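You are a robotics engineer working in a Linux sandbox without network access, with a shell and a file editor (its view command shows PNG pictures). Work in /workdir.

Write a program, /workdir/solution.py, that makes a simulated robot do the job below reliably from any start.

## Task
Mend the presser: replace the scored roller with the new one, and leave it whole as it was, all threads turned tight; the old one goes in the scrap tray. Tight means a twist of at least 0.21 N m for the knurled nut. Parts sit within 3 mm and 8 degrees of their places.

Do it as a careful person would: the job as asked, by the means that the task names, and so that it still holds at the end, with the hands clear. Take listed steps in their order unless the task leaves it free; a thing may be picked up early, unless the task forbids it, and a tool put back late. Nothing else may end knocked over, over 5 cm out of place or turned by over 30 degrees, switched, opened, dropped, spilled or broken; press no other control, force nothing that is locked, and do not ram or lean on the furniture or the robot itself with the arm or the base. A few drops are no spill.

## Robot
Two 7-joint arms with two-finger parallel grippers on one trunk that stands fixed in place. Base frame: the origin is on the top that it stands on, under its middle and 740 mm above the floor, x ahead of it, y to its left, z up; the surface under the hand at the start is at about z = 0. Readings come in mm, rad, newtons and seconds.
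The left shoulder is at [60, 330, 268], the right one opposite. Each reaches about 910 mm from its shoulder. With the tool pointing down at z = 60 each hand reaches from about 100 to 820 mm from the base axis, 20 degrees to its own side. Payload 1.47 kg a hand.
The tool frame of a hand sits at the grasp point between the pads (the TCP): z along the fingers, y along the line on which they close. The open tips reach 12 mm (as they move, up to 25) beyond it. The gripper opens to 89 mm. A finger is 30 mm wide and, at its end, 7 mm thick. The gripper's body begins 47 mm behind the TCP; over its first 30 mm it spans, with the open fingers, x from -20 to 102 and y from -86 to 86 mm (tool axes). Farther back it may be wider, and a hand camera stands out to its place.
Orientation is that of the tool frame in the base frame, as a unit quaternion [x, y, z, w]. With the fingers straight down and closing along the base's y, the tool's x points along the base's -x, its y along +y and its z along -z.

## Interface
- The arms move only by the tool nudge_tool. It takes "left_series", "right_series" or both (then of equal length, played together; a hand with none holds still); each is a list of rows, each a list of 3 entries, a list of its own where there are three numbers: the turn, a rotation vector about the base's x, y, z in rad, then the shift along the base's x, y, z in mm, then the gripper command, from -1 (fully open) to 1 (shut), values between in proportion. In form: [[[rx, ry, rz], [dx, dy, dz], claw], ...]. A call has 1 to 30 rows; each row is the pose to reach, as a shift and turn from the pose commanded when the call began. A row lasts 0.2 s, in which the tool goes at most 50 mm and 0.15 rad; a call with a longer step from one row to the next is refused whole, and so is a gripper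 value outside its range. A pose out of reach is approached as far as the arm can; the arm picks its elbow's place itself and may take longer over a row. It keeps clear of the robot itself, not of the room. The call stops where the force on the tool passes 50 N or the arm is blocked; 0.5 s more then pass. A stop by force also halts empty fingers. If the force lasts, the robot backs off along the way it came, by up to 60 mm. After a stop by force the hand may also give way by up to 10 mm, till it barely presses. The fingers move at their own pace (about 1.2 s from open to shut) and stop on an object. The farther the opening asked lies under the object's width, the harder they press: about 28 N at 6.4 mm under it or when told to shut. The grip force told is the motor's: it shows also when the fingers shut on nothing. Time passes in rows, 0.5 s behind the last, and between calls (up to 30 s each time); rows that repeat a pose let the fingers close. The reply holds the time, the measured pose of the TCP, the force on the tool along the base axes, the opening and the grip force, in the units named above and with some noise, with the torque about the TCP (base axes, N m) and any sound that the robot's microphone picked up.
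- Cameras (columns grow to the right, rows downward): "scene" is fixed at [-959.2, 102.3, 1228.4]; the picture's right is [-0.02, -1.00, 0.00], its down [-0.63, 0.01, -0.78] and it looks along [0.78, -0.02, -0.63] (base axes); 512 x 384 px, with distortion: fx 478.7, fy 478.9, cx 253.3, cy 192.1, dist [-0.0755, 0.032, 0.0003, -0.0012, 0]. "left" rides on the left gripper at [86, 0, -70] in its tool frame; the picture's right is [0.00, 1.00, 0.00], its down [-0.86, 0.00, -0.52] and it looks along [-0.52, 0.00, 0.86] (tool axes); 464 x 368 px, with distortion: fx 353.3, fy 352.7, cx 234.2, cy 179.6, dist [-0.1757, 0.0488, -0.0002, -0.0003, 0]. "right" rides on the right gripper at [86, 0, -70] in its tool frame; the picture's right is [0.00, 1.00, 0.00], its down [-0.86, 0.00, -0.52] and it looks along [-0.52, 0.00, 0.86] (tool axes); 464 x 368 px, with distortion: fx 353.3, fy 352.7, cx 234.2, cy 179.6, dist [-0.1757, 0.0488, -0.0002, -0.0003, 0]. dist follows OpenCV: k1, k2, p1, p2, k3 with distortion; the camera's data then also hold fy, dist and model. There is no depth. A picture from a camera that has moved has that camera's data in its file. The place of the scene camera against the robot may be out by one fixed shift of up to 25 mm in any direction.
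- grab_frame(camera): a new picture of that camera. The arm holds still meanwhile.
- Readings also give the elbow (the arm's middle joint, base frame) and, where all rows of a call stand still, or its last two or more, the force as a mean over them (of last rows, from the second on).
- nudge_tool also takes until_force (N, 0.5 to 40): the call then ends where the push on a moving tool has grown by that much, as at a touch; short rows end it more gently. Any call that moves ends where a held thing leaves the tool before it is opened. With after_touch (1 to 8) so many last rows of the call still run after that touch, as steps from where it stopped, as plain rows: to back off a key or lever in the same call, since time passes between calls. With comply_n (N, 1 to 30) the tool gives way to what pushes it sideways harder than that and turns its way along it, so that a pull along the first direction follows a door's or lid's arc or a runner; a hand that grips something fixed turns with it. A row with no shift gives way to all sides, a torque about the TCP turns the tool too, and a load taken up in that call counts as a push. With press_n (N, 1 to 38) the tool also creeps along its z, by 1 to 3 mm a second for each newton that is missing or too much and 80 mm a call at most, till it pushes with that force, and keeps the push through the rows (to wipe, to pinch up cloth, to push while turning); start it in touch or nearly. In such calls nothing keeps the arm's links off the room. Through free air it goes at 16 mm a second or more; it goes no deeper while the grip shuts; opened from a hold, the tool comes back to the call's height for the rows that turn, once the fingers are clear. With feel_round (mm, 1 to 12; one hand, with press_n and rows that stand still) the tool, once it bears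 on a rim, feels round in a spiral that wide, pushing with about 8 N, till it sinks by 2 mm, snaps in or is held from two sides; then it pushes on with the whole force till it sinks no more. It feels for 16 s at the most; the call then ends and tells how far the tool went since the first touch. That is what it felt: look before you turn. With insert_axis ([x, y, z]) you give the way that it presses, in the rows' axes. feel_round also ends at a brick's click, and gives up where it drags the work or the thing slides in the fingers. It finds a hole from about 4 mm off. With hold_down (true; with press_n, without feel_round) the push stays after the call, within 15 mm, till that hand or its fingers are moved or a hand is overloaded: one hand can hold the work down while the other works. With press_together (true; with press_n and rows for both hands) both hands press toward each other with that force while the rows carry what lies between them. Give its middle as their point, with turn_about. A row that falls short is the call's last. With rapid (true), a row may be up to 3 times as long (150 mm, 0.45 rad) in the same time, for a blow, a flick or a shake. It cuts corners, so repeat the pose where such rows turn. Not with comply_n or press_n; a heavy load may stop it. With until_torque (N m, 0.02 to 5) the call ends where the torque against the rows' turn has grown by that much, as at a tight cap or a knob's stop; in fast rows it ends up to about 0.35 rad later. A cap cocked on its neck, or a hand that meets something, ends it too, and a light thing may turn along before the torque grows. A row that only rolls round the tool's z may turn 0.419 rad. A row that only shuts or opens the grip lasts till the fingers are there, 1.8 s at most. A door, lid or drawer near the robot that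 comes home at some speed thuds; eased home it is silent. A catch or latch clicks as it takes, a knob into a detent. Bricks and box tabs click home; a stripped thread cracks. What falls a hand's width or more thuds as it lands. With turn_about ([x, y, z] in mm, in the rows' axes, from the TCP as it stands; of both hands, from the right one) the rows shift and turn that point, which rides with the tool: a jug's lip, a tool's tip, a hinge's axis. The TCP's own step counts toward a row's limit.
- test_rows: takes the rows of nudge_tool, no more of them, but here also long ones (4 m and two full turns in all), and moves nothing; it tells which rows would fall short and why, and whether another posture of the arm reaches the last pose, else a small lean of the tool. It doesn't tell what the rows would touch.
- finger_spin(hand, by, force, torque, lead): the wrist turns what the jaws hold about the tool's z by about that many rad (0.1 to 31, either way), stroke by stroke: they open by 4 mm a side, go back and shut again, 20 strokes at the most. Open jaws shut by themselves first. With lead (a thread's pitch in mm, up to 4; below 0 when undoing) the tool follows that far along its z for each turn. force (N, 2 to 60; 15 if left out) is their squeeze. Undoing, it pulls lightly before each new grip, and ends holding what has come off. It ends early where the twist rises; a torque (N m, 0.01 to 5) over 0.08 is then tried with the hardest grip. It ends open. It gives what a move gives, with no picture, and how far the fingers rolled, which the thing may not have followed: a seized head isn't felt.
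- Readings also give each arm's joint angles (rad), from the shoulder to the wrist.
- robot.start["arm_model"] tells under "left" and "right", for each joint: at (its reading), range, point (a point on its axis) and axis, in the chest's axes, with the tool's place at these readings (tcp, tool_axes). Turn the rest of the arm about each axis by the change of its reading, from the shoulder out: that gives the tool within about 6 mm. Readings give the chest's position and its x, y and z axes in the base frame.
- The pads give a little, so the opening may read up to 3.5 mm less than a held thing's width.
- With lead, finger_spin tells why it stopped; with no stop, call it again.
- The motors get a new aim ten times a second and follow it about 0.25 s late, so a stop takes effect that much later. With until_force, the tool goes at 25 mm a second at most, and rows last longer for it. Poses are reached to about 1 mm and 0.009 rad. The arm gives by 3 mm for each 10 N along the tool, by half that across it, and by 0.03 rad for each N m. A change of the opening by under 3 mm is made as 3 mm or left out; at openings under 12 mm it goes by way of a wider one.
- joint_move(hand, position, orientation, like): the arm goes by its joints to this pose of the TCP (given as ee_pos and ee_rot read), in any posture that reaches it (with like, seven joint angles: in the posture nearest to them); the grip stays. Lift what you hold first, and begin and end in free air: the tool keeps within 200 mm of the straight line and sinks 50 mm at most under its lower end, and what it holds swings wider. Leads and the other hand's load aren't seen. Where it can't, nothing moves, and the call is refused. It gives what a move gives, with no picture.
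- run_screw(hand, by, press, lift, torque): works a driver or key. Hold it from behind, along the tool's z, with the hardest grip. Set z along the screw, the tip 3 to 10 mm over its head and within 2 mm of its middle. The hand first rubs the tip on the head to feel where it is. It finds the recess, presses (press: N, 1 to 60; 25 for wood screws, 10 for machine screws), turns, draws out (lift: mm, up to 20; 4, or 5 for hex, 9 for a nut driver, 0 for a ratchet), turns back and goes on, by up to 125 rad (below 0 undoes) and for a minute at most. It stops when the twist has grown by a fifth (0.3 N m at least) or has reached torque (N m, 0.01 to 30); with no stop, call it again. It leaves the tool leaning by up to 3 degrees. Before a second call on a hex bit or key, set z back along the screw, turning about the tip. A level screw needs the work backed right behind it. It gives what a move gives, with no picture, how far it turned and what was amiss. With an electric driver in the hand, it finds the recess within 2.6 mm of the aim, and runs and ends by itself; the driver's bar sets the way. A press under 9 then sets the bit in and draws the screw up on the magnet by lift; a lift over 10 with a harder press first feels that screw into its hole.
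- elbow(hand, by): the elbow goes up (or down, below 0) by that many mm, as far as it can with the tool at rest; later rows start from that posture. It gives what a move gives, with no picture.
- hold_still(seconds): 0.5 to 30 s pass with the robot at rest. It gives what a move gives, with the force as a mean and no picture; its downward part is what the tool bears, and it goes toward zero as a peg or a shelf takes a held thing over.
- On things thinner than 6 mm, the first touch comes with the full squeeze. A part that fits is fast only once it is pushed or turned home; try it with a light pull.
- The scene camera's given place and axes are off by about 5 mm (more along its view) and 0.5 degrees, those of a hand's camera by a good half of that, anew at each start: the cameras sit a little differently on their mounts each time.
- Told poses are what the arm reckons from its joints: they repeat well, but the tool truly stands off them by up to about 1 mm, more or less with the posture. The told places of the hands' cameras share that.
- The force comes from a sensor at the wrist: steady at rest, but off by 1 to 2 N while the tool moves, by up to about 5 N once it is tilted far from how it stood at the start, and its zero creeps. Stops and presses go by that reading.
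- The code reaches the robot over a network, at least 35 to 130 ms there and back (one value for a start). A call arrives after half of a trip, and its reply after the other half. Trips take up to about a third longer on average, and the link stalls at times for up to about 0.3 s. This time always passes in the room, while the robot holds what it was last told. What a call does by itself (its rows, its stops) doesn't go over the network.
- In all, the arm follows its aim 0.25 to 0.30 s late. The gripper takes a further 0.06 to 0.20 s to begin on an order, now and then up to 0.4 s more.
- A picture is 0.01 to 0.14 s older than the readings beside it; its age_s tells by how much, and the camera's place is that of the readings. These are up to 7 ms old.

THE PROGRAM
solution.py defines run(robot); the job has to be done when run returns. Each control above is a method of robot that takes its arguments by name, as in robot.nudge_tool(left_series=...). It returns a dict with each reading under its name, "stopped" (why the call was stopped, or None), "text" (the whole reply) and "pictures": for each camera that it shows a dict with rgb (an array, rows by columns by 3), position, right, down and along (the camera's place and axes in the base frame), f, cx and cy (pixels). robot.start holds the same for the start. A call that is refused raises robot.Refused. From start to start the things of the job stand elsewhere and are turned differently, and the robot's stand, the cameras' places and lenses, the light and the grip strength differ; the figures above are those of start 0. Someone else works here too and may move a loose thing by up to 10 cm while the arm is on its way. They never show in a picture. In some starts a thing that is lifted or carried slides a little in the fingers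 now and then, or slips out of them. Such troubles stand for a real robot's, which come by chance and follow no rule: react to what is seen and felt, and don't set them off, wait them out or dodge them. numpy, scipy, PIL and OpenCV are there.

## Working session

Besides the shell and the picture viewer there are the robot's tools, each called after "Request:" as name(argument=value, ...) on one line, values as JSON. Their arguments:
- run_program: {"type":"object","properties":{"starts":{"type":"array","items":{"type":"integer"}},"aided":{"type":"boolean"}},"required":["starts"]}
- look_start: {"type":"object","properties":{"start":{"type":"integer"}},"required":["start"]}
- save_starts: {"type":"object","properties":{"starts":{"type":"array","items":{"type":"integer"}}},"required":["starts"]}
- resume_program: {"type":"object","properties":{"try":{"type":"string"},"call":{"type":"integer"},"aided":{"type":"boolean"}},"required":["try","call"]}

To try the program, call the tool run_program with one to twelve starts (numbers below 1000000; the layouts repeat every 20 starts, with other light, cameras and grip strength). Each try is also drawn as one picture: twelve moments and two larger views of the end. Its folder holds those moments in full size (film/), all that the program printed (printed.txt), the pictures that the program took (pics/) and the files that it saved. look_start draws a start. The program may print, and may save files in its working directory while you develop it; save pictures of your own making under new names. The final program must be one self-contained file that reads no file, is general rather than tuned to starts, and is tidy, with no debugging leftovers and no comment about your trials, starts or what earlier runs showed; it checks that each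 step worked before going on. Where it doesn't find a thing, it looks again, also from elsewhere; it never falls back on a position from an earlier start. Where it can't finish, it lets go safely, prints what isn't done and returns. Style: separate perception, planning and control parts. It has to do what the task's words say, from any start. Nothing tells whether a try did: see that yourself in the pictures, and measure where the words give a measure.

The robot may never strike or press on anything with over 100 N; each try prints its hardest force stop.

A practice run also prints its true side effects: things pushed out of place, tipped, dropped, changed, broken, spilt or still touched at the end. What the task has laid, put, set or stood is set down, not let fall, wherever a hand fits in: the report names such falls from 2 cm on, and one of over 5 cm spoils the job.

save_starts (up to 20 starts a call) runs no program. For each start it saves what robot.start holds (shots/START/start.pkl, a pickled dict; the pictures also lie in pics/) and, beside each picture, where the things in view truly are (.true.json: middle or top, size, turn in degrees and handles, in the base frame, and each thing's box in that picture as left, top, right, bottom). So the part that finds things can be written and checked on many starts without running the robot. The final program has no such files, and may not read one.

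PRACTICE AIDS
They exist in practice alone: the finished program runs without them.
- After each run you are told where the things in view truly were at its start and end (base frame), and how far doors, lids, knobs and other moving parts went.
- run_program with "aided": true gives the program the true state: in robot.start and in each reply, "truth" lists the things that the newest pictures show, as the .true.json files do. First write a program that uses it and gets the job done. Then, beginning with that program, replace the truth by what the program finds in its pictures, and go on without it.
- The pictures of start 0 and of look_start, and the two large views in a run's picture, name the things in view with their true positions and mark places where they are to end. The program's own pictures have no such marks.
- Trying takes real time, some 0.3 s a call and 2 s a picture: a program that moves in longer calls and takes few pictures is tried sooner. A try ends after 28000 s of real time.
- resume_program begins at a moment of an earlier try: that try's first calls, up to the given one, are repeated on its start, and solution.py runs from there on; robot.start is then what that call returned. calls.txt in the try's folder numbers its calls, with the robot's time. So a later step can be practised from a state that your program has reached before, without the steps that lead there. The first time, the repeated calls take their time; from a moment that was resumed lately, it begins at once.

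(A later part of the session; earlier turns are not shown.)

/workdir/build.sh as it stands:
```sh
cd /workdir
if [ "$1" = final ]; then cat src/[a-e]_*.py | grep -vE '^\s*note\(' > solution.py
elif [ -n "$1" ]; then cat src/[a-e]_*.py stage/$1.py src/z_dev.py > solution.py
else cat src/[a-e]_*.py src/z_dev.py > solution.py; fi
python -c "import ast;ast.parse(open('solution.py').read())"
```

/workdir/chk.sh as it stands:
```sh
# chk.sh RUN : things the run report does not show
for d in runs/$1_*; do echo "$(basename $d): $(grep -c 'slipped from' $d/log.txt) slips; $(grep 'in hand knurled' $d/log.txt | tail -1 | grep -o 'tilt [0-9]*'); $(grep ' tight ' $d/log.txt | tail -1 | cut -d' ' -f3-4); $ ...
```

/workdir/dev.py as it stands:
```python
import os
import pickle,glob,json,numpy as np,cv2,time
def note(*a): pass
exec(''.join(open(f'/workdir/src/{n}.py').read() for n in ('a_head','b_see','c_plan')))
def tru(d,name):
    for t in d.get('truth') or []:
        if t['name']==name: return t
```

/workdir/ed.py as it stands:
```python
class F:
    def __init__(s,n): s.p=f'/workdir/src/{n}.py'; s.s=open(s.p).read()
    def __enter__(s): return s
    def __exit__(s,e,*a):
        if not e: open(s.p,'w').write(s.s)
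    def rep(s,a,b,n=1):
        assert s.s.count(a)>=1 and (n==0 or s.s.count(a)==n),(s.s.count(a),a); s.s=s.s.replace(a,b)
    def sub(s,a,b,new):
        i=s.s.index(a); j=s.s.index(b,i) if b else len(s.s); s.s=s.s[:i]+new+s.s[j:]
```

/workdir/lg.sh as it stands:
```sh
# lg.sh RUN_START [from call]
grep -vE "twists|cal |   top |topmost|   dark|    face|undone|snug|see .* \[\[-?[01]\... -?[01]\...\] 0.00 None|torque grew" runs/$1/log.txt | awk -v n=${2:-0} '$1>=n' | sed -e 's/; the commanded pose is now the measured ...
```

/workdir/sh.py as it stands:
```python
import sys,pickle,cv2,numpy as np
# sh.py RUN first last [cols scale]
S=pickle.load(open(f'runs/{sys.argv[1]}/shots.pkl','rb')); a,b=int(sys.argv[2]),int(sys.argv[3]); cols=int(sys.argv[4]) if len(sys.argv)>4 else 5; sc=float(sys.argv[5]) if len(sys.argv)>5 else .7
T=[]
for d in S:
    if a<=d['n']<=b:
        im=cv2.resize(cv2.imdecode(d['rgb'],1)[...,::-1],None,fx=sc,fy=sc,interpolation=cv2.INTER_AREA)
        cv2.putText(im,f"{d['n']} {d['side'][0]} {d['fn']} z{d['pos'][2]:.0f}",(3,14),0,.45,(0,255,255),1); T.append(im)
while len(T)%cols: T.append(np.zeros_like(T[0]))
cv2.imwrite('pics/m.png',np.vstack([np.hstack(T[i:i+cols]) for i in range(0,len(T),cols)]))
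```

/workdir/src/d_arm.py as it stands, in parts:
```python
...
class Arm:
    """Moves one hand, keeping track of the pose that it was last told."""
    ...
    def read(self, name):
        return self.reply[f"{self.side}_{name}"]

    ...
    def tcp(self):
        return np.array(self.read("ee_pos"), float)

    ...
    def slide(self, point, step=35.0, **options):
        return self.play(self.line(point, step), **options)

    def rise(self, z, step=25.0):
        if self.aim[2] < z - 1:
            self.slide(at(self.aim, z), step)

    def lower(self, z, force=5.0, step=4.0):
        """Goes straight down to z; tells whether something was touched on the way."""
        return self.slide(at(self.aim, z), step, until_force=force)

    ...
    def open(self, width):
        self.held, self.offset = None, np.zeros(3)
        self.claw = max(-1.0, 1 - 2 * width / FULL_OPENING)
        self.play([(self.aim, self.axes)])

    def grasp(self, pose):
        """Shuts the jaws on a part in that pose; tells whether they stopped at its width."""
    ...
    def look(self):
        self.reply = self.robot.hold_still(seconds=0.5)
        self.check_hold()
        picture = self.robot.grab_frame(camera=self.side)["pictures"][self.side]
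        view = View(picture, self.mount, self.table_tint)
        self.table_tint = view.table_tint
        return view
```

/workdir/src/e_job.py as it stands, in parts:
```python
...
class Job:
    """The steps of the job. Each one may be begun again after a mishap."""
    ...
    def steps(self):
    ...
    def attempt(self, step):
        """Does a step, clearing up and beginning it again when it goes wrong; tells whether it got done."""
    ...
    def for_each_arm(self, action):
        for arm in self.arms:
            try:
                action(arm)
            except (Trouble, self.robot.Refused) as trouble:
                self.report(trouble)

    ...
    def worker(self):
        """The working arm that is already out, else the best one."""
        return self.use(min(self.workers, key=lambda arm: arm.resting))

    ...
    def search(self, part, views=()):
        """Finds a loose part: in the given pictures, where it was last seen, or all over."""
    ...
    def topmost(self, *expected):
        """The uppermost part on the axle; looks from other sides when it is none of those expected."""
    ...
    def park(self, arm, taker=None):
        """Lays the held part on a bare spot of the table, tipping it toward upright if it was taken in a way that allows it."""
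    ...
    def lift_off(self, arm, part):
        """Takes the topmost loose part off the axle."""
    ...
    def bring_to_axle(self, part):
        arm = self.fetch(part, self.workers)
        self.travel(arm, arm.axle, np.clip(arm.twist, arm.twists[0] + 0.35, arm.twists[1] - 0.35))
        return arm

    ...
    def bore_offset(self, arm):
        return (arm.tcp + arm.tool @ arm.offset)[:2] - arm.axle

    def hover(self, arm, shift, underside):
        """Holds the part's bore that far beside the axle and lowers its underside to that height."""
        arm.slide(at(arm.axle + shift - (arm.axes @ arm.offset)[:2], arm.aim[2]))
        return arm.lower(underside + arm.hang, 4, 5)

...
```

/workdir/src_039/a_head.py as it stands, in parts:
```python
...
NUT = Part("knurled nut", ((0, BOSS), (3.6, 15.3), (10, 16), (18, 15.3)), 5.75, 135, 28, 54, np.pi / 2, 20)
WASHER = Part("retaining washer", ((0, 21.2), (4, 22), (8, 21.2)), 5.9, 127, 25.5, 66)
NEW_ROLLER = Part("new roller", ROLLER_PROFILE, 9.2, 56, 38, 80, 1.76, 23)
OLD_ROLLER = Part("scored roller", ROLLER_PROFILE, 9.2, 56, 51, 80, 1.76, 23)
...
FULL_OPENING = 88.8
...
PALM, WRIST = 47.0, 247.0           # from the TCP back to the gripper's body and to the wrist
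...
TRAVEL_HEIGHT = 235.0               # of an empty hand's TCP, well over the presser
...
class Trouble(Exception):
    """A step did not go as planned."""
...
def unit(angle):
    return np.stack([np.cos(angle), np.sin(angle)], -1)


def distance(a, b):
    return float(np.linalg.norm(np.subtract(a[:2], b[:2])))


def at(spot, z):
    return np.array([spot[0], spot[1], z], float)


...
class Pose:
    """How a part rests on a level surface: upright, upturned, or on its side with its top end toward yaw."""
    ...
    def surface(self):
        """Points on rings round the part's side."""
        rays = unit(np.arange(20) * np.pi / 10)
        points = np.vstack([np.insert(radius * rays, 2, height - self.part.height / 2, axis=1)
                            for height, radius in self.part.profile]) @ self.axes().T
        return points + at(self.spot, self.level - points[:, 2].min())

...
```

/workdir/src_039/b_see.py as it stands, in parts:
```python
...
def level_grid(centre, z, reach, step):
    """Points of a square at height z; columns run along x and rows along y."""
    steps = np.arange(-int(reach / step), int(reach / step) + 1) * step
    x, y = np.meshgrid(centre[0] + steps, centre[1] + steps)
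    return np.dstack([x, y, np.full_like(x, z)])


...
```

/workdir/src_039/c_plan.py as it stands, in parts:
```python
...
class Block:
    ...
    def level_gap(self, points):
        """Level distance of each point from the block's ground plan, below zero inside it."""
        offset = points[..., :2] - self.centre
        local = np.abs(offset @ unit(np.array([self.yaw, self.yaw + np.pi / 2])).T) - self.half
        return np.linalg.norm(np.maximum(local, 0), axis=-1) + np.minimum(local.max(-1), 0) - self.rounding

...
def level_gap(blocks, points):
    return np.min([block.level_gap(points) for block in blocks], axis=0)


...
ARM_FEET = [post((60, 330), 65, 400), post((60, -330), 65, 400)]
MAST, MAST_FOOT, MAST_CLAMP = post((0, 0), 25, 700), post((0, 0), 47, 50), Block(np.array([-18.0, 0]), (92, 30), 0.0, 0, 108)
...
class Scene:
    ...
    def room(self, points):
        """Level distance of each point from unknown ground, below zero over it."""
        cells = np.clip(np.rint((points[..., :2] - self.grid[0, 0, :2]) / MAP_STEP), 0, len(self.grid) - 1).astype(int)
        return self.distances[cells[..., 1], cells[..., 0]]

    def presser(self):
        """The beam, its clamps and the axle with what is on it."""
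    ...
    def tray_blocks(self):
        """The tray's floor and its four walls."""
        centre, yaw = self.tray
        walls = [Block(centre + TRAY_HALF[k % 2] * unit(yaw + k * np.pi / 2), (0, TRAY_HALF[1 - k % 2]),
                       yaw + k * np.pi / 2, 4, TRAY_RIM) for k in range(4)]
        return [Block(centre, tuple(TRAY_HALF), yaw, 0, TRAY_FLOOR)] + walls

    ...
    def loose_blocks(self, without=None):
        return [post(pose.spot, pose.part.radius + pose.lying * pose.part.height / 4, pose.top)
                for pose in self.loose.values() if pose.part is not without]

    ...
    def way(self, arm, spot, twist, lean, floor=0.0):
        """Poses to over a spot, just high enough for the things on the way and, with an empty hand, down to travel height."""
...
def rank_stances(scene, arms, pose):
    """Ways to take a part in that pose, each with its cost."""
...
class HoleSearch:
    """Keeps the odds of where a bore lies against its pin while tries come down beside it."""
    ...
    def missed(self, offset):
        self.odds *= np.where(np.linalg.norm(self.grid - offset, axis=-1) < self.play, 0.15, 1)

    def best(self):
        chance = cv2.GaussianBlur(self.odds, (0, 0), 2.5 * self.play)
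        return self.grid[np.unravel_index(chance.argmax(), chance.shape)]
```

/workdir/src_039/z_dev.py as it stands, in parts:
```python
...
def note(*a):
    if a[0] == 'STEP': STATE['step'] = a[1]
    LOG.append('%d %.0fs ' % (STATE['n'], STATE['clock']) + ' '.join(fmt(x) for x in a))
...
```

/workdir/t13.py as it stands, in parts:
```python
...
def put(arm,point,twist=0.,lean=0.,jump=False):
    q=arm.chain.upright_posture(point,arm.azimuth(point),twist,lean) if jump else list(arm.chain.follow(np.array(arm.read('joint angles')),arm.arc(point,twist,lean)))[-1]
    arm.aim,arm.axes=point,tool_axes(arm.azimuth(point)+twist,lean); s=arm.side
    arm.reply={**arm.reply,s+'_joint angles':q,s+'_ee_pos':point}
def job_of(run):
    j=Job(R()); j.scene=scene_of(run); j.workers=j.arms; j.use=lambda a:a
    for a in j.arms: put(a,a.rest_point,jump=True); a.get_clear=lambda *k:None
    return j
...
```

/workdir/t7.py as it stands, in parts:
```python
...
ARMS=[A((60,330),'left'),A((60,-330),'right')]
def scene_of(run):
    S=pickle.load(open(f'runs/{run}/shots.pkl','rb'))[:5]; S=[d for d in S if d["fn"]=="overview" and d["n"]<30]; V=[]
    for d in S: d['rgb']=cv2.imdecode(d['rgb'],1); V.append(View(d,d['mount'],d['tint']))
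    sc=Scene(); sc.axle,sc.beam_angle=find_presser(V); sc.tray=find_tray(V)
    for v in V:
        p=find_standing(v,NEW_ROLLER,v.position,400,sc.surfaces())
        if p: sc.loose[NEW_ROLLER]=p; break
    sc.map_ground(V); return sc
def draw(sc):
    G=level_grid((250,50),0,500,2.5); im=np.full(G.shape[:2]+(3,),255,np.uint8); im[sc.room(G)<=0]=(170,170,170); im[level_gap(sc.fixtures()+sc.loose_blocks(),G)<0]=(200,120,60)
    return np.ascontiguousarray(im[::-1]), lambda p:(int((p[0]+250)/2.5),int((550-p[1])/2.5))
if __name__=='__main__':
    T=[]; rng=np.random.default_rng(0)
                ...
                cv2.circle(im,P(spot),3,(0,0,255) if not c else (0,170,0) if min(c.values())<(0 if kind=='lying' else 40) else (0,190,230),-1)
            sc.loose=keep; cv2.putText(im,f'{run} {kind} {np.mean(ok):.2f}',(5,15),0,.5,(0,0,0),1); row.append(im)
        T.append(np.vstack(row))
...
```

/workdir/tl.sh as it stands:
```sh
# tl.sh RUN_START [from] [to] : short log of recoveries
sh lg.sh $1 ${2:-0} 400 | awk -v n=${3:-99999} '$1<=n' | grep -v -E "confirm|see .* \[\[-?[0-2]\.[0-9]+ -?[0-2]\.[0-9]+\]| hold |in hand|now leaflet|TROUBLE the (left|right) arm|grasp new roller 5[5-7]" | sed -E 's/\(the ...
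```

Request:
run_program(starts=[108,112,113,114,115,116,117,118,119,121,123,127], aided=true)

```text
start 108: the program ran to its end; ended at 729 s after 414 calls; force stops 0; side effects: none; picture: runs/040_start108/film.png
truly, at the start (base frame, mm): roller middle [93.0, -66.0, 35.0], turned 67.0 degrees; retaining washer middle [188.0, 10.0, 131.0], turned -135.0 degrees; knurled nut middle [188.0, 10.0, 144.0], turned -135.0 degrees; scored roller middle [188.0, 10.0, 91.0], turned -135.0 degrees; scrap top [410.0, 145.0, 4.0], turned -110.0 degrees; scrap tray middle [410.0, 145.0, 20.0], turned -110.0 degrees; leaflet middle [624.0, 33.0, 133.0], turned -141.0 degrees
truly, at the end (base frame, mm): roller middle [188.0, 10.0, 91.0], turned 82.0 degrees; retaining washer middle [188.0, 10.0, 131.0], turned -85.0 degrees; knurled nut middle [188.0, 10.0, 144.0], turned -28.0 degrees
The nut is tightened with 0.42 N m.

start 112: the program ran to its end; ended at 690 s after 378 calls; force stops 0; side effects: none; picture: runs/040_start112/film.png
truly, at the start (base frame, mm): roller middle [177.0, -65.0, 35.0], turned 35.0 degrees; retaining washer middle [176.0, 190.0, 131.0], turned -90.0 degrees; knurled nut middle [176.0, 190.0, 144.0], turned -90.0 degrees; scored roller middle [176.0, 190.0, 91.0], turned -90.0 degrees; scrap top [256.0, 486.0, 4.0], turned -65.0 degrees; leaflet middle [486.0, 501.0, 133.0], turned -89.0 degrees; scrap tray middle [256.0, 486.0, 20.0], turned -65.0 degrees
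truly, at the end (base frame, mm): roller middle [176.0, 190.0, 91.0], turned 53.0 degrees; retaining washer middle [176.0, 190.0, 131.0], turned -99.0 degrees; knurled nut middle [176.0, 190.0, 144.0], turned 33.0 degrees; scored roller middle [256.0, 485.0, 39.0], turned 4.0 degrees; scrap top [256.0, 486.0, 4.0], turned -65.0 degrees; scrap tray middle [256.0, 486.0, 20.0], turned -65.0 degrees
The nut is tightened with 0.44 N m.

start 113: the program ran to its end; ended at 751 s after 435 calls; force stops 0; side effects: none; picture: runs/040_start113/film.png
truly, at the start (base frame, mm): roller middle [151.0, 34.0, 35.0], turned -78.0 degrees; retaining washer middle [330.0, 151.0, 131.0], turned -135.0 degrees; knurled nut middle [330.0, 151.0, 144.0], turned -135.0 degrees; scored roller middle [330.0, 151.0, 91.0], turned -135.0 degrees; scrap top [433.0, 312.0, 4.0], turned -102.0 degrees; scrap tray middle [433.0, 312.0, 20.0], turned -102.0 degrees
truly, at the end (base frame, mm): roller middle [329.0, 151.0, 91.0], turned -93.0 degrees; retaining washer middle [329.0, 151.0, 131.0], turned 25.0 degrees; knurled nut middle [330.0, 151.0, 144.0], turned -74.0 degrees; scored roller middle [434.0, 311.0, 39.0], turned -102.0 degrees; scrap top [433.0, 312.0, 4.0], turned -102.0 degrees; spindle grease tin middle [193.0, -504.0, 33.0], turned -121.0 degrees
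Trouble: the retaining washer slipped from the hand.
Trouble: the retaining washer slipped from the hand.
The nut is tightened with 0.37 N m.

start 114: the program ran to its end; ended at 782 s after 424 calls; force stops 0; side effects: none; picture: runs/040_start114/film.png
truly, at the start (base frame, mm): roller middle [172.0, -142.0, 35.0], turned 137.0 degrees; retaining washer middle [188.0, 10.0, 131.0], turned -135.0 degrees; knurled nut middle [188.0, 10.0, 144.0], turned -135.0 degrees; scored roller middle [188.0, 10.0, 91.0], turned -135.0 degrees; scrap top [390.0, 130.0, 4.0], turned -149.0 degrees; scrap tray middle [390.0, 130.0, 20.0], turned -149.0 degrees; leaflet middle [640.0, 78.0, 133.0], turned -140.0 degrees
truly, at the end (base frame, mm): roller middle [188.0, 10.0, 91.0], turned 151.0 degrees; retaining washer middle [188.0, 9.0, 131.0], turned -145.0 degrees; knurled nut middle [188.0, 10.0, 144.0], turned 54.0 degrees; scored roller middle [391.0, 128.0, 39.0], turned 2.0 degrees; scrap top [390.0, 130.0, 4.0], turned -149.0 degrees
The nut is tightened with 0.39 N m.

start 115: the program ran to its end; ended at 730 s after 423 calls; force stops 0; side effects: none; picture: runs/040_start115/film.png
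truly, at the start (base frame, mm): roller middle [116.0, 19.0, 35.0], turned -136.0 degrees; retaining washer middle [330.0, 151.0, 131.0], turned -135.0 degrees; knurled nut middle [330.0, 151.0, 144.0], turned -135.0 degrees; scored roller middle [330.0, 151.0, 91.0], turned -135.0 degrees; scrap top [418.0, 287.0, 4.0], turned -111.0 degrees; scrap tray middle [418.0, 287.0, 20.0], turned -111.0 degrees
truly, at the end (base frame, mm): roller middle [329.0, 151.0, 91.0], turned -91.0 degrees; retaining washer middle [330.0, 151.0, 131.0], turned -136.0 degrees; knurled nut middle [330.0, 151.0, 144.0], turned 2.0 degrees; scored roller middle [415.0, 289.0, 39.0], turned -123.0 degrees; scrap top [418.0, 287.0, 4.0], turned -111.0 degrees; spindle grease tin middle [193.0, -504.0, 33.0], turned -121.0 degrees
Trouble: the knurled nut slipped from the hand.
The nut is tightened with 0.37 N m.

start 116: the program ran to its end; ended at 616 s after 382 calls; force stops 0; side effects: none; picture: runs/040_start116/film.png
truly, at the start (base frame, mm): roller middle [102.0, -128.0, 35.0], turned 28.0 degrees; retaining washer middle [188.0, 10.0, 131.0], turned -135.0 degrees; knurled nut middle [188.0, 10.0, 144.0], turned -135.0 degrees; scored roller middle [188.0, 10.0, 91.0], turned -135.0 degrees; scrap top [306.0, 146.0, 4.0], turned -166.0 degrees; scrap tray middle [306.0, 146.0, 20.0], turned -166.0 degrees; leaflet middle [633.0, 60.0, 133.0], turned -134.0 degrees
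truly, at the end (base frame, mm): 
Trouble: the knurled nut slipped from the hand.
Trouble: the scored roller slipped from the hand.
Trouble: no hand gets to where the knurled nut is needed.
Trouble: no hand gets to where the knurled nut is needed.
Trouble: no hand gets to where the knurled nut is needed.
Trouble: no hand gets to where the knurled nut is needed.
Trouble: no hand gets to where the knurled nut is needed.
Trouble: no hand gets to where the knurled nut is needed.
Not done: refitting and tightening the nut.

start 117: the program ran to its end; ended at 706 s after 390 calls; force stops 0; side effects: none; picture: runs/040_start117/film.png
truly, at the start (base frame, mm): roller middle [267.0, -168.0, 35.0], turned -23.0 degrees; retaining washer middle [259.0, 81.0, 131.0], turned -135.0 degrees; knurled nut middle [259.0, 81.0, 144.0], turned -135.0 degrees; scored roller middle [259.0, 81.0, 91.0], turned -135.0 degrees; scrap top [400.0, 238.0, 4.0], turned -166.0 degrees; scrap tray middle [400.0, 238.0, 20.0], turned -166.0 degrees
truly, at the end (base frame, mm): roller middle [259.0, 81.0, 91.0], turned -6.0 degrees; retaining washer middle [259.0, 81.0, 131.0], turned -108.0 degrees; knurled nut middle [259.0, 81.0, 144.0], turned -84.0 degrees; scored roller middle [400.0, 240.0, 39.0], turned -139.0 degrees; scrap top [400.0, 238.0, 4.0], turned -166.0 degrees
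The nut is tightened with 0.48 N m.

start 118: the program ran to its end; ended at 748 s after 440 calls; force stops 0; side effects: none; picture: runs/040_start118/film.png
truly, at the start (base frame, mm): roller middle [155.0, -149.0, 35.0], turned -160.0 degrees; retaining washer middle [188.0, 10.0, 131.0], turned -135.0 degrees; knurled nut middle [188.0, 10.0, 144.0], turned -135.0 degrees; scored roller middle [188.0, 10.0, 91.0], turned -135.0 degrees; scrap top [293.0, 179.0, 4.0], turned -140.0 degrees; leaflet middle [568.0, 13.0, 133.0], turned -125.0 degrees; scrap tray middle [293.0, 179.0, 20.0], turned -140.0 degrees
truly, at the end (base frame, mm): roller middle [188.0, 10.0, 91.0], turned -149.0 degrees; retaining washer middle [188.0, 9.0, 131.0], turned -154.0 degrees; knurled nut middle [188.0, 10.0, 144.0], turned -82.0 degrees; scored roller middle [289.0, 179.0, 39.0], turned -105.0 degrees; scrap top [293.0, 179.0, 4.0], turned -140.0 degrees
The nut is tightened with 0.38 N m.

start 119: the program ran to its end; ended at 691 s after 378 calls; force stops 0; side effects: none; picture: runs/040_start119/film.png
truly, at the start (base frame, mm): roller middle [179.0, -3.0, 35.0], turned -157.0 degrees; retaining washer middle [176.0, 140.0, 131.0], turned -90.0 degrees; knurled nut middle [176.0, 140.0, 144.0], turned -90.0 degrees; scored roller middle [176.0, 140.0, 91.0], turned -90.0 degrees; scrap top [259.0, 400.0, 4.0], turned -104.0 degrees; leaflet middle [488.0, 408.0, 133.0], turned -91.0 degrees; scrap tray middle [259.0, 400.0, 20.0], turned -104.0 degrees
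truly, at the end (base frame, mm): roller middle [176.0, 140.0, 91.0], turned -143.0 degrees; retaining washer middle [176.0, 140.0, 131.0], turned -110.0 degrees; knurled nut middle [176.0, 140.0, 144.0], turned 9.0 degrees; scored roller middle [255.0, 403.0, 39.0], turned -7.0 degrees; scrap tray middle [259.0, 400.0, 20.0], turned -104.0 degrees; leaflet middle [488.0, 408.0, 133.0], turned -91.0 degrees
The nut is tightened with 0.43 N m.

start 121: the program ran to its end; ended at 857 s after 558 calls; force stops 0; side effects: none; picture: runs/040_start121/film.png
truly, at the start (base frame, mm): roller middle [116.0, -169.0, 35.0], turned -19.0 degrees; retaining washer middle [188.0, 10.0, 131.0], turned -135.0 degrees; knurled nut middle [188.0, 10.0, 144.0], turned -135.0 degrees; scored roller middle [188.0, 10.0, 91.0], turned -135.0 degrees; scrap top [309.0, 215.0, 4.0], turned -119.0 degrees; leaflet middle [521.0, 99.0, 133.0], turned -136.0 degrees; scrap tray middle [309.0, 215.0, 20.0], turned -119.0 degrees
truly, at the end (base frame, mm): roller middle [189.0, 10.0, 91.0], turned -32.0 degrees; retaining washer middle [188.0, 10.0, 131.0], turned -115.0 degrees; knurled nut middle [188.0, 10.0, 144.0], turned -100.0 degrees; scored roller middle [307.0, 215.0, 39.0], turned -78.0 degrees; scrap top [309.0, 215.0, 4.0], turned -119.0 degrees
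The nut is tightened with 0.45 N m.

start 123: the program ran to its end; ended at 749 s after 415 calls; force stops 0; side effects: none; picture: runs/040_start123/film.png
truly, at the start (base frame, mm): roller middle [39.0, -100.0, 35.0], turned 76.0 degrees; retaining washer middle [188.0, 10.0, 131.0], turned -135.0 degrees; knurled nut middle [188.0, 10.0, 144.0], turned -135.0 degrees; scored roller middle [188.0, 10.0, 91.0], turned -135.0 degrees; scrap top [249.0, 219.0, 4.0], turned -143.0 degrees; scrap tray middle [249.0, 219.0, 20.0], turned -143.0 degrees; leaflet middle [589.0, 151.0, 133.0], turned -155.0 degrees
truly, at the end (base frame, mm): roller middle [188.0, 10.0, 91.0], turned 98.0 degrees; retaining washer middle [188.0, 10.0, 131.0], turned -146.0 degrees; knurled nut middle [188.0, 10.0, 144.0], turned -97.0 degrees; scored roller middle [247.0, 219.0, 39.0], turned 156.0 degrees; scrap top [249.0, 219.0, 4.0], turned -143.0 degrees
The nut is tightened with 0.37 N m.

start 127: the program ran to its end; ended at 1064 s after 687 calls; force stops 0; side effects: none; picture: runs/040_start127/film.png
truly, at the start (base frame, mm): roller middle [58.0, -144.0, 35.0], turned 129.0 degrees; retaining washer middle [188.0, 10.0, 131.0], turned -135.0 degrees; knurled nut middle [188.0, 10.0, 144.0], turned -135.0 degrees; scored roller middle [188.0, 10.0, 91.0], turned -135.0 degrees; scrap top [354.0, 105.0, 4.0], turned -95.0 degrees; scrap tray middle [354.0, 105.0, 20.0], turned -95.0 degrees; leaflet middle [642.0, 58.0, 133.0], turned -135.0 degrees
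truly, at the end (base frame, mm): roller middle [188.0, 10.0, 91.0], turned 129.0 degrees; retaining washer middle [188.0, 10.0, 131.0], turned -85.0 degrees; knurled nut middle [188.0, 10.0, 144.0], turned -97.0 degrees; scored roller middle [351.0, 108.0, 39.0], turned -124.0 degrees; scrap top [354.0, 105.0, 4.0], turned -95.0 degrees
Trouble: the new roller did not go onto the axle.
The nut is tightened with 0.41 N m.
```

```bash
cd /workdir; sh chk.sh 040; grep -c "ELBOW NEAR" runs/040_*/log.txt | tr '\n' ' '; sh tl.sh 040_start116 130 | grep -v " face \| top \|> elbow" | head -50; echo; sh tl.sh 040_start127 230 | grep -v " face \| top \|> elbow" | head -44
```

```text
040_start108: 0 slips; tilt 0; tight 0.42;  
040_start112: 0 slips; tilt 0; tight 0.44;  
040_start113: 2 slips; tilt 0; tight 0.37;  
040_start114: 0 slips; tilt 0; tight 0.39;  
040_start115: 1 slips; tilt 0; tight 0.37;  
040_start116: 2 slips; ; ;  
040_start117: 0 slips; tilt 0; tight 0.48;  
040_start118: 0 slips; tilt 0; tight 0.38;  
040_start119: 0 slips; tilt 0; tight 0.43;  
040_start121: 0 slips; tilt 0; tight 0.45;  
040_start123: 0 slips; tilt 0; tight 0.37;  
040_start127: 0 slips; tilt 0; tight 0.41;  
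runs/040_start108/log.txt:0 runs/040_start112/log.txt:0 runs/040_start113/log.txt:0 runs/040_start114/log.txt:0 runs/040_start115/log.txt:0 runs/040_start116/log.txt:0 runs/040_start117/log.txt:0 runs/040_start118/log.txt:0 runs/040_start119/log.txt:0 runs/040_start121/log.txt:0 runs/040_start123/log.txt:0 runs/040_start127/log.txt:0 161 282s park nut [128 100] 1.57 0.00 35 1.51
162 282s way nut [188 9.97 187] [128 100] [201 201 201 198 163]
163 284s   ! width 31 -> 0.00 nut [127 99 162]
163 284s   > right row 5 (right hand): the held thing left the tool [heard: thud] [127 99 162] 0.00 
163 284s TROUBLE the nut slipped from the hand
175 303s search nut 1.00 [[73 9.85] 0.00 None]
175 303s STEP taking off the washer
185 320s park washer [398 -199] 0.52 0.00 35 3.83
186 320s way washer [188 10 183] [398 -199] [197 197 197 197 219 249 249 249 249 219 184]
186 320s   gently 4 11
192 338s down washer True 0.60
195 343s   gently 4 12
200 353s STEP putting the scored roller in the scrap tray
206 361s stance scored roller left -0.26 0.00 0.00 6.24 0.00 [307 146] 16
212 371s   elbow left [0.29 -0.62 0.76 2.42 0.45 1.23 -0.05] [0.78 -0.46 0.36 2.44 0.18 1.15 0.19] [0.03 -0.08 -0.59]
216 381s   ! width 54 -> 40 scored roller [188 9.40 142]
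216 381s   > left row 10 (left hand): the held thing left the tool [] [188 9.40 142] 40 
216 381s TROUBLE the scored roller slipped from the hand
224 392s stance scored roller left -0.26 0.00 0.00 6.24 0.00 [307 146] 16
236 417s way scored roller [188 9.52 229] [307 146] [243 243 243 243 208 173 138 130]
240 426s down scored roller True 0.10
244 431s stance scored roller left -0.26 0.00 0.00 6.24 0.00 [307 146] 16
248 435s STEP fitting the NR
277 439s stance NR left 2.62 0.00 0.00 3.97 0.00 [102 -132] 3
282 451s see NR [[-0.22 4.20] 0.00 None False]
295 471s way NR [101 -128 54] [188 9.52] [88 123 158 193 228 228 228 228]
300 484s roller 66 [0.16 -0.09] [188 9.50 104]
307 494s STEP refitting the washer
313 501s stance washer right 0.26 0.00 0.00 -36 0.00 [398 -200] 16
314 503s   gently 3 13
334 534s way washer [398 -200 41] [188 10] [70 98 127 155 184 219 249 249 249 249 214 197 197 197 197]
334 534s   gently 3 15
344 555s washer 126 [0.45 0.30]
350 562s STEP refitting and tightening the nut
353 565s TROUBLE no hand gets to where the nut is needed
358 573s TROUBLE no hand gets to where the nut is needed
363 581s TROUBLE no hand gets to where the nut is needed
368 590s TROUBLE no hand gets to where the nut is needed
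373 598s TROUBLE no hand gets to where the nut is needed
378 606s TROUBLE no hand gets to where the nut is needed

231 415s     now scored roller [351 108 39] tilt 0
231 415s STEP fitting the NR
372 432s stance NR right -0.79 -0.60 0.00 73 38 [54 -148] 16
373 448s   crowded right [54 -148 44] -0.79 -0.60
379 462s see NR [[2.87 3.37] 0.00 None False]
392 479s way NR [56 -146 60] [285 -164] [84 108 133 168 168 168 133 149 149 149 149 149]
394 482s park NR [307 -260] 0.00 -0.60 31 1.57
395 482s way NR [285 -164 149] [307 -260] [149 149 149 114 101]
395 482s   gently 2 5
400 493s down NR True 0.10
406 502s stance NR left 0.00 0.00 0.00 -24 0.00 [307 -260] 16
407 503s   gently 12 37
411 526s   elbow left [0.76 0.71 0.70 1.15 -0.45 1.42 0.22] [0.80 0.69 0.61 1.15 -0.38 1.41 0.19] [-0.01 0.41 -0.19]
413 528s   elbow left [0.80 0.69 0.61 1.16 -0.38 1.40 0.20] [0.92 0.65 0.40 1.16 -0.24 1.38 0.12] [0.39 0.01 -0.30]
415 529s     now roller [310 -259 35] tilt 0
428 548s way NR [309 -259 54] [188 8.72] [85 108 143 143 143 143 158 193 228 228 228]
432 557s roller 123 [0.22 0.44] [188 9.30 161]
436 563s roller 123 [0.02 0.14] [188 9.00 161]
440 570s roller 124 [-0.08 -0.06] [188 8.80 162]
444 575s roller 125 [1.22 -0.66] [189 8.20 163]
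448 582s roller 123 [-0.78 0.64] [187 9.50 161]
452 588s roller 124 [-0.18 -0.56] [188 8.30 162]
456 594s roller 124 [-1.08 0.04] [187 8.90 162]
460 600s roller 124 [1.52 1.14] [189 10 162]
464 606s roller 124 [0.02 -0.56] [188 8.30 162]
468 612s roller 125 [-0.68 -1.26] [187 7.60 163]
472 618s roller 123 [0.22 1.44] [188 10 161]
476 624s roller 126 [0.72 -2.86] [188 6.00 164]
480 631s roller 123 [-0.38 1.24] [187 10 161]
484 637s roller 124 [-1.28 -0.06] [186 8.80 162]
488 643s roller 124 [-1.08 1.04] [187 9.90 162]
492 649s roller 124 [-1.38 -0.46] [186 8.40 162]
496 656s roller 126 [3.52 -0.06] [191 8.80 164]
500 662s roller 124 [-1.58 0.24] [186 9.10 162]
504 668s roller 125 [-1.98 -2.16] [186 6.70 164]
508 674s roller 121 [-0.38 1.54] [187 10 159]
509 675s TROUBLE the NR did not go onto the axle
512 679s park NR [127 -80] 0.52 0.00 33 1.40
513 679s way NR [187 11 216] [127 -80] [228 228 228 228 193]
517 689s down NR True 0.00
524 699s     now roller [128 -80 35] tilt 0
525 699s stance NR left 1.31 0.00 0.00 -27 0.00 [127 -80] 16
543 725s way NR [128 -80 54] [188 8.72] [88 123 158 193 228 228 228 228]
547 737s roller 66 [0.19 0.18] [188 8.90 104]
```

```bash
cd /workdir && cp solution.py /tmp/sol_keep.py && cat > solution.py <<'EOF'
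def run(robot):
    r=robot.start; print(r['left_ee_pos'],r['left_wrist_force'],r['left_ft_torque'],r['left_grip_width'])
    r=robot.grab_frame(camera='left'); print([t for t in r['truth'] if t['name']=='roller'])
    r=robot.nudge_tool(left_series=[[[0,0,0],[0,0,-2*k],1] for k in range(1,15)],until_force=10)
    print(r['stopped'],r['left_ee_pos'],r['left_wrist_force'],r['left_ft_torque'],r['left_grip_width'])
    r=robot.grab_frame(camera='left'); print([t for t in r['truth'] if t['name']=='roller'])
EOF
python sh.py 040_start116 170 176 2 1.4
```

```text
(no output)
```

Request:
resume_program(try="runs/040_start127", call=432, aided=true)

```text
start 127: the program ran to its end; ended at 561 s after 3 calls; force stops 0; side effects: br roller is still touched; picture: runs/041_start127/film.png
truly, at the start (base frame, mm): roller middle [58.0, -144.0, 35.0], turned 129.0 degrees; retaining washer middle [188.0, 10.0, 131.0], turned -135.0 degrees; knurled nut middle [188.0, 10.0, 144.0], turned -135.0 degrees; scored roller middle [188.0, 10.0, 91.0], turned -135.0 degrees; scrap top [354.0, 105.0, 4.0], turned -95.0 degrees; scrap tray middle [354.0, 105.0, 20.0], turned -95.0 degrees; leaflet middle [642.0, 58.0, 133.0], turned -135.0 degrees
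truly, at the end (base frame, mm): roller middle [188.0, 9.0, 130.0], turned 97.0 degrees; retaining washer middle [398.0, -200.0, 4.0], turned -133.0 degrees; knurled nut middle [218.0, 131.0, 9.0], turned -50.0 degrees; scored roller middle [351.0, 108.0, 39.0], turned -124.0 degrees; scrap top [354.0, 105.0, 4.0], turned -95.0 degrees; scrap tray middle [354.0, 105.0, 20.0], turned -95.0 degrees
[188.4, 9.2, 161.7] [0.1, 0.6, -0.4] [0.03, 0.03, 0.0] 56.0
[{'name': 'roller', 'centre': [188.0, 9.0, 159.0], 'size': [58.0, 58.0, 70.0], 'yaw': 97.0, 'tilt': 1, 'foot_top_z': [123.0, 194.0]}]
None [187.9, 9.5, 133.3] [-0.3, 3.6, 0.2] [0.07, 0.08, -0.01] 56.0
[{'name': 'roller', 'centre': [188.0, 9.0, 130.0], 'size': [58.0, 58.0, 70.0], 'yaw': 97.0, 'tilt': 1, 'foot_top_z': [95.0, 166.0]}]
```

View /workdir/pics/m.png

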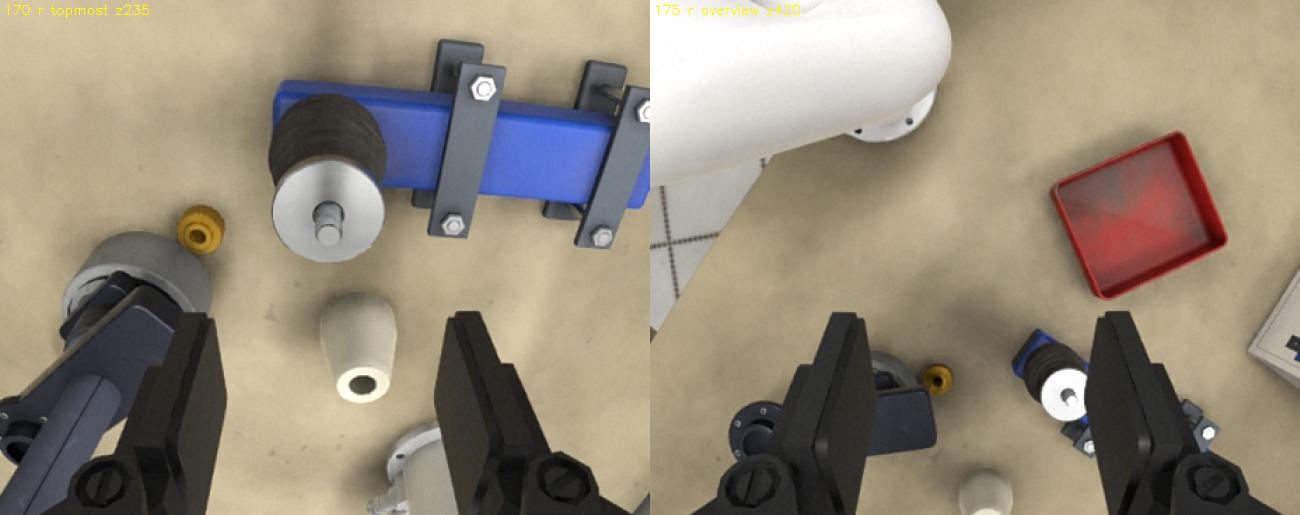

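```bash
cd /workdir && cp /tmp/sol_keep.py solution.py && cat > /tmp/x.py <<'EOF'
from ed import F
with F('e_job') as f:
    f.sub('''        search = HoleSearch(1.2, 1.0)''','''        arm.slide(arm.aim + [0, 0, 1.5])''','''        search = HoleSearch(1.5, 1.5)
        for _ in range(12):
            if arm.has_slid:
                raise Trouble("the new roller slid in the fingers")
            if not self.hover(arm, search.best(), STUD_TOP + 5) and not arm.lower(STUD_TOP - 12 + arm.hang, 4, 3):
                arm.lower(AXLE_TOP - 20 + arm.hang, 10, 2)
            note("roller", arm.underside, self.bore_offset(arm), arm.tcp)
            if arm.underside < AXLE_TOP - 12:
                break
            search.missed(self.bore_offset(arm))
            arm.rise(max(arm.aim[2], STUD_TOP + arm.hang) + 8)
        else:
            raise Trouble("the new roller did not go onto the axle")
        for force in (4, 9):
            if arm.tcp[2] + PALM > STUD_TOP + 2:
                arm.lower(NEW_ROLLER.seat + arm.hang - 2, force, 3)
                note("pushed", arm.underside)
''')
with F('a_head') as f:
    f.rep('''STUD_TOP, STUD_END =''','''AXLE_TOP = WASHER.seat
STUD_TOP, STUD_END =''')
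EOF
PYTHONPATH=. python /tmp/x.py; cat > t26.py <<'EOF'
exec(open('t7.py').read().split("if __name__")[0])
T=[]; rng=np.random.default_rng(0)
for run in sys.argv[1:]:
    sc=scene_of(run); row=[]
    for kind in ('nut','lying nut'):
        im,P=draw(sc); ok=[]
        for spot in level_grid(sc.axle,0,210,22).reshape(-1,3)[:,:2]:
            part=NUT
            if distance(spot,sc.axle)>215 or level_gap(ARM_FEET+[MAST_FOOT]+sc.presser()[:1]+sc.tray_blocks()+sc.loose_blocks(),spot)<part.radius or sc.room(spot)<part.radius-5: continue
            c=rank_stances(sc,ARMS,Pose(part,spot,0,rng.uniform(-3,3) if kind!='nut' else None)); ok.append(bool(c))
            cv2.circle(im,P(spot),3,(0,0,255) if not c else (0,170,0) if min(c.values())<60 else (0,190,230),-1)
        im=cv2.resize(im[70:330,60:320],None,fx=1.5,fy=1.5); cv2.putText(im,f'{run} {kind} {np.mean(ok):.2f}',(5,15),0,.5,(0,0,0),1); row.append(im)
    T.append(np.vstack(row))
cv2.imwrite('pics/m.png',np.hstack(T))
EOF
time OMP_NUM_THREADS=1 python t26.py 040_start116 040_start117 040_start119
```

```text
real	6m54.052s
user	6m52.561s
sys	0m1.525s
```

View /workdir/pics/m.png

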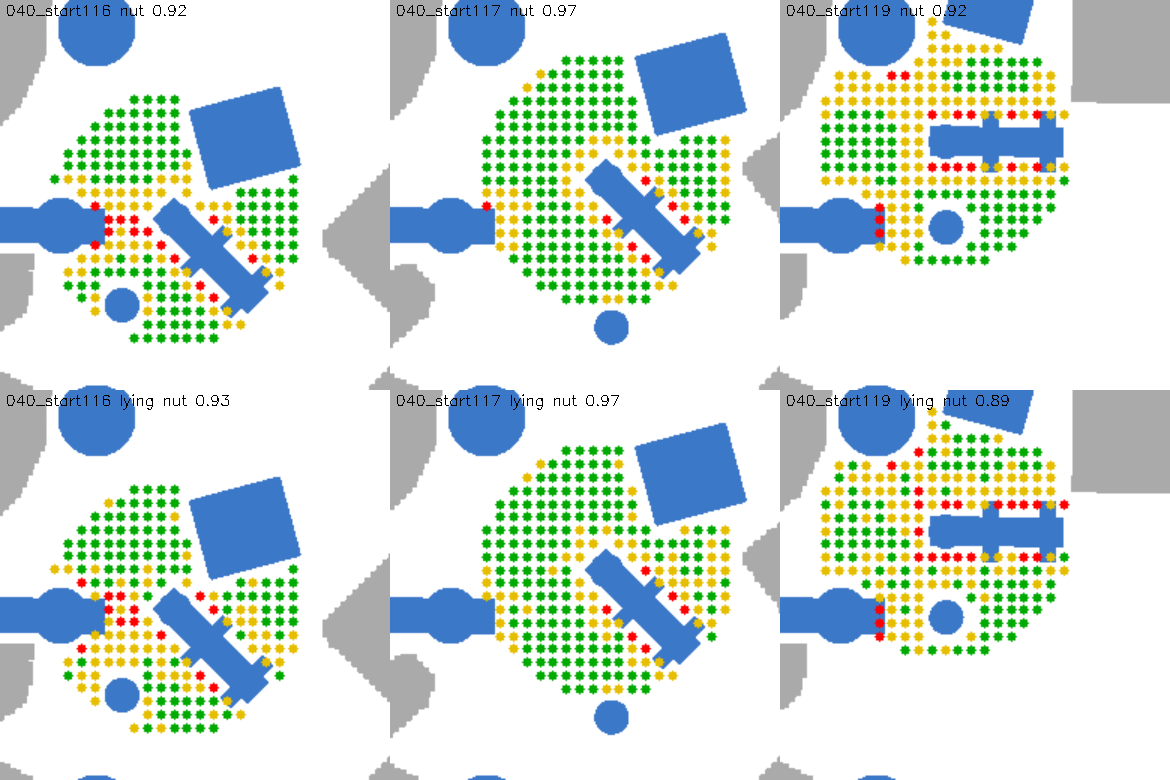

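```bash
cd /workdir && cat > t27.py <<'EOF'
exec(open('t13.py').read().rsplit("if __name__",1)[0])
def note(*a): pass
T=[]
for run in sys.argv[1:]:
    j=job_of(run); sc=j.scene; first=[l for l in open(f'runs/{run}/log.txt') if ' cal ' in l][-1].split()[3]; a=j.hands[first]; j.workers=[a]; im,P=draw(sc)
    for part,col in ((NUT,(0,160,255)),(WASHER,(0,150,0))):
        p=at(sc.axle,190); put(a,p,2.0 if part is NUT else 0.,0,True); a.held=part; a.held_width=2*part.radius-1; a.load=(Pose(part,sc.axle,190-part.grip).surface()-p)@a.axes; a.load_yaw=a.load_lean=None; got=[]
        def trav(arm,*k): got.append(k); raise Done
        j.travel=trav
        try: j.park(a)
        except Done: pass
        for q,_ in sc.way(a,*got[0]): cv2.circle(im,P(q),2,col,-1)
        sc.loose[part]=Pose(part,np.array(got[0][0])); cv2.circle(im,P(got[0][0]),int(part.radius/2.5),col,2)
    im=im[20:380,50:330].copy(); cv2.putText(im,run[-3:]+first,(5,15),0,.5,(0,0,0),1); T.append(im)
cv2.imwrite('pics/m.png',np.vstack([np.hstack(T[i:i+6]) for i in range(0,len(T),6)]))
EOF
cat > /tmp/x.py <<'EOF'
from ed import F
with F('c_plan') as f:
    f.rep("cramp = np.maximum(0, 200 - level_gap(ARM_FEET, spots)) + np.maximum(0, 130 - MAST.level_gap(spots))","cramp = sum(np.maximum(0, 200 - block.level_gap(spots)) for block in ARM_FEET + [MAST])")
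with F('e_job') as f:
    f.rep('''    def fit_roller(self):
        if self.topmost(None, NEW_ROLLER) is NEW_ROLLER:
            return
''','''    def settle_roller(self, arm):
        """Feels whether a roller that fell onto the axle has slid home; if it has caught higher up, centres it with the jaws."""
        for _ in range(4):
            arm.open(FULL_OPENING)
            if not arm.lower(STUD_TOP - PALM + 8, 8):
                arm.rise(TRAVEL_HEIGHT, 15)
                return
            arm.rise(arm.aim[2] + 4)
            if arm.grasp(Pose(NEW_ROLLER, arm.axle, AXLE_TOP)):
                arm.lower(STUD_TOP - PALM + 8, 10, 2)
        raise Trouble("the new roller hangs askew on the axle")

    def fit_roller(self):
        if self.topmost(None, NEW_ROLLER) is NEW_ROLLER:
            self.settle_roller(self.worker())
            return
''')
EOF
PYTHONPATH=. python /tmp/x.py; OMP_NUM_THREADS=1 python t27.py 039_start100 039_start101 039_start102 039_start103 039_start105 039_start106 039_start107 039_start110 040_start116 040_start112 040_start113 040_start119
cat > stage/hang.py <<'EOF'

def run(robot):
    """dev: leaves the new roller on the axle's shoulder and has it fitted from there"""
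    job = Job(robot); rng = np.random.default_rng(1)
    for name, step in job.steps()[:4]: job.attempt(step)
    arm = job.bring_to_axle(NEW_ROLLER)
    for k in range(5):
        note('STEP', 'round %d' % k)
        shift = rng.uniform(3, 4.2) * unit(rng.uniform(0, 6.28)); job.hover(arm, 0, 140); job.hover(arm, shift, 128 if k % 2 == 0 else 140)
        arm.open(88); arm.rise(235, 10); arm.look()
        print(k, job.attempt(job.fit_roller)); arm = job.worker(); arm.look()
        if k < 4: job.lift_off(arm, OLD_ROLLER); arm.held = NEW_ROLLER
    job.for_each_arm(Arm.rest)
EOF
sh build.sh hang
```

```text
(no output)
```

View /workdir/pics/m.png

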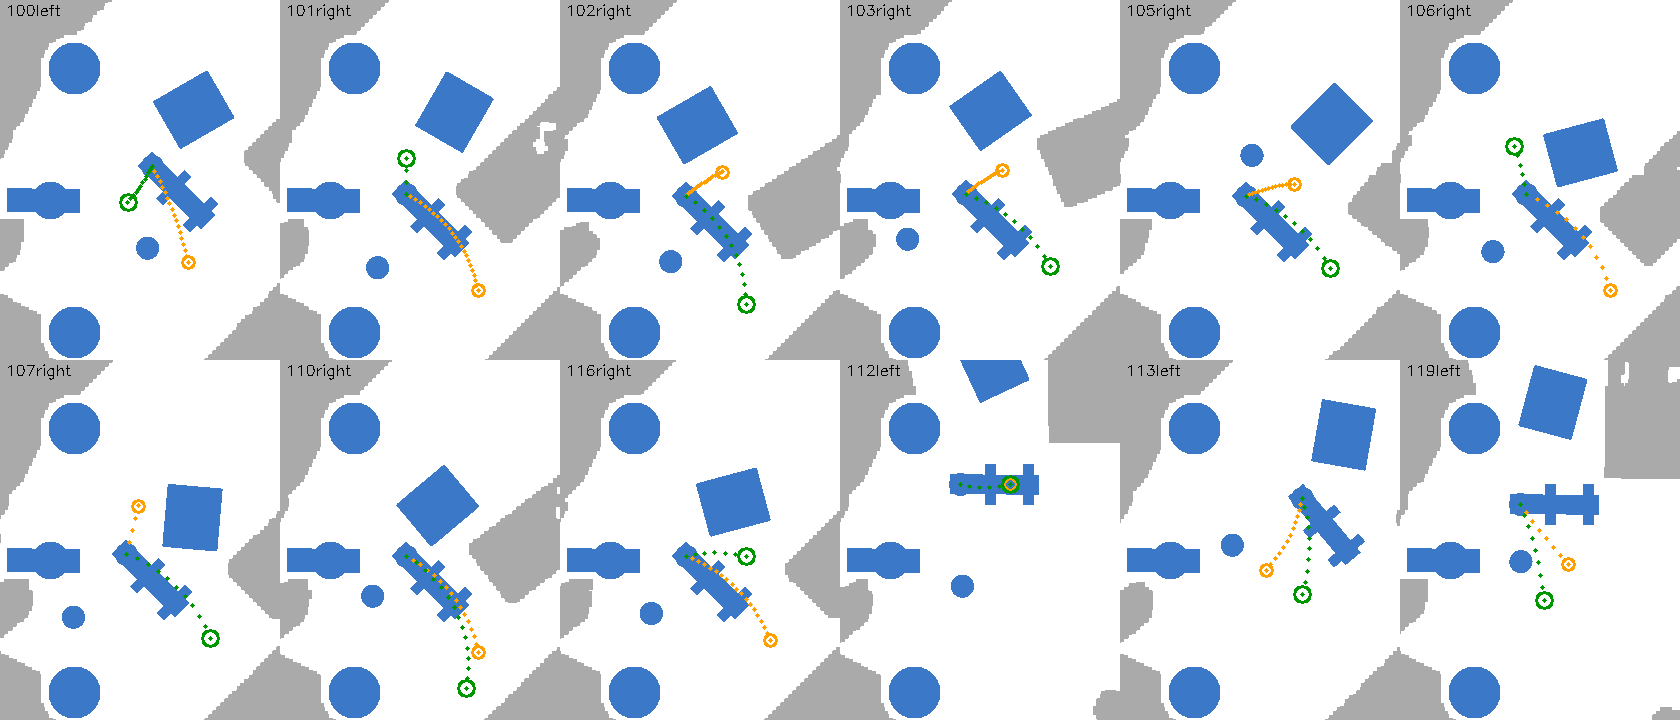

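Request:
run_program(starts=[100,112], aided=true)

```text
start 100: the program ran to its end; ended at 577 s after 358 calls; force stops 0; side effects: none; picture: runs/042_start100/film.png
truly, at the start (base frame, mm): roller middle [239.0, -132.0, 35.0], turned 88.0 degrees; retaining washer middle [259.0, 81.0, 131.0], turned -135.0 degrees; knurled nut middle [259.0, 81.0, 144.0], turned -135.0 degrees; scored roller middle [259.0, 81.0, 91.0], turned -135.0 degrees; scrap top [363.0, 221.0, 4.0], turned -151.0 degrees; scrap tray middle [363.0, 221.0, 20.0], turned -151.0 degrees
truly, at the end (base frame, mm): roller middle [259.0, 80.0, 91.0], turned 68.0 degrees; retaining washer middle [469.0, -100.0, 4.0], turned -140.0 degrees; knurled nut middle [349.0, -159.0, 9.0], turned 121.0 degrees; scored roller middle [362.0, 223.0, 39.0], turned -128.0 degrees; scrap top [363.0, 221.0, 4.0], turned -151.0 degrees
0 True
1 True
2 True
3 True
4 True

start 112: the program ran to its end; ended at 633 s after 369 calls; force stops 0; side effects: none; picture: runs/042_start112/film.png
truly, at the start (base frame, mm): roller middle [177.0, -65.0, 35.0], turned 35.0 degrees; retaining washer middle [176.0, 190.0, 131.0], turned -90.0 degrees; knurled nut middle [176.0, 190.0, 144.0], turned -90.0 degrees; scored roller middle [176.0, 190.0, 91.0], turned -90.0 degrees; scrap top [256.0, 486.0, 4.0], turned -65.0 degrees; leaflet middle [486.0, 501.0, 133.0], turned -89.0 degrees; scrap tray middle [256.0, 486.0, 20.0], turned -65.0 degrees
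truly, at the end (base frame, mm): roller middle [176.0, 190.0, 91.0], turned 39.0 degrees; retaining washer middle [387.0, 70.0, 4.0], turned -88.0 degrees; knurled nut middle [236.0, 40.0, 9.0], turned -84.0 degrees; scored roller middle [256.0, 485.0, 39.0], turned 4.0 degrees; scrap top [256.0, 486.0, 4.0], turned -65.0 degrees; scrap tray middle [256.0, 486.0, 20.0], turned -65.0 degrees
0 True
1 True
2 True
3 True
4 True
```

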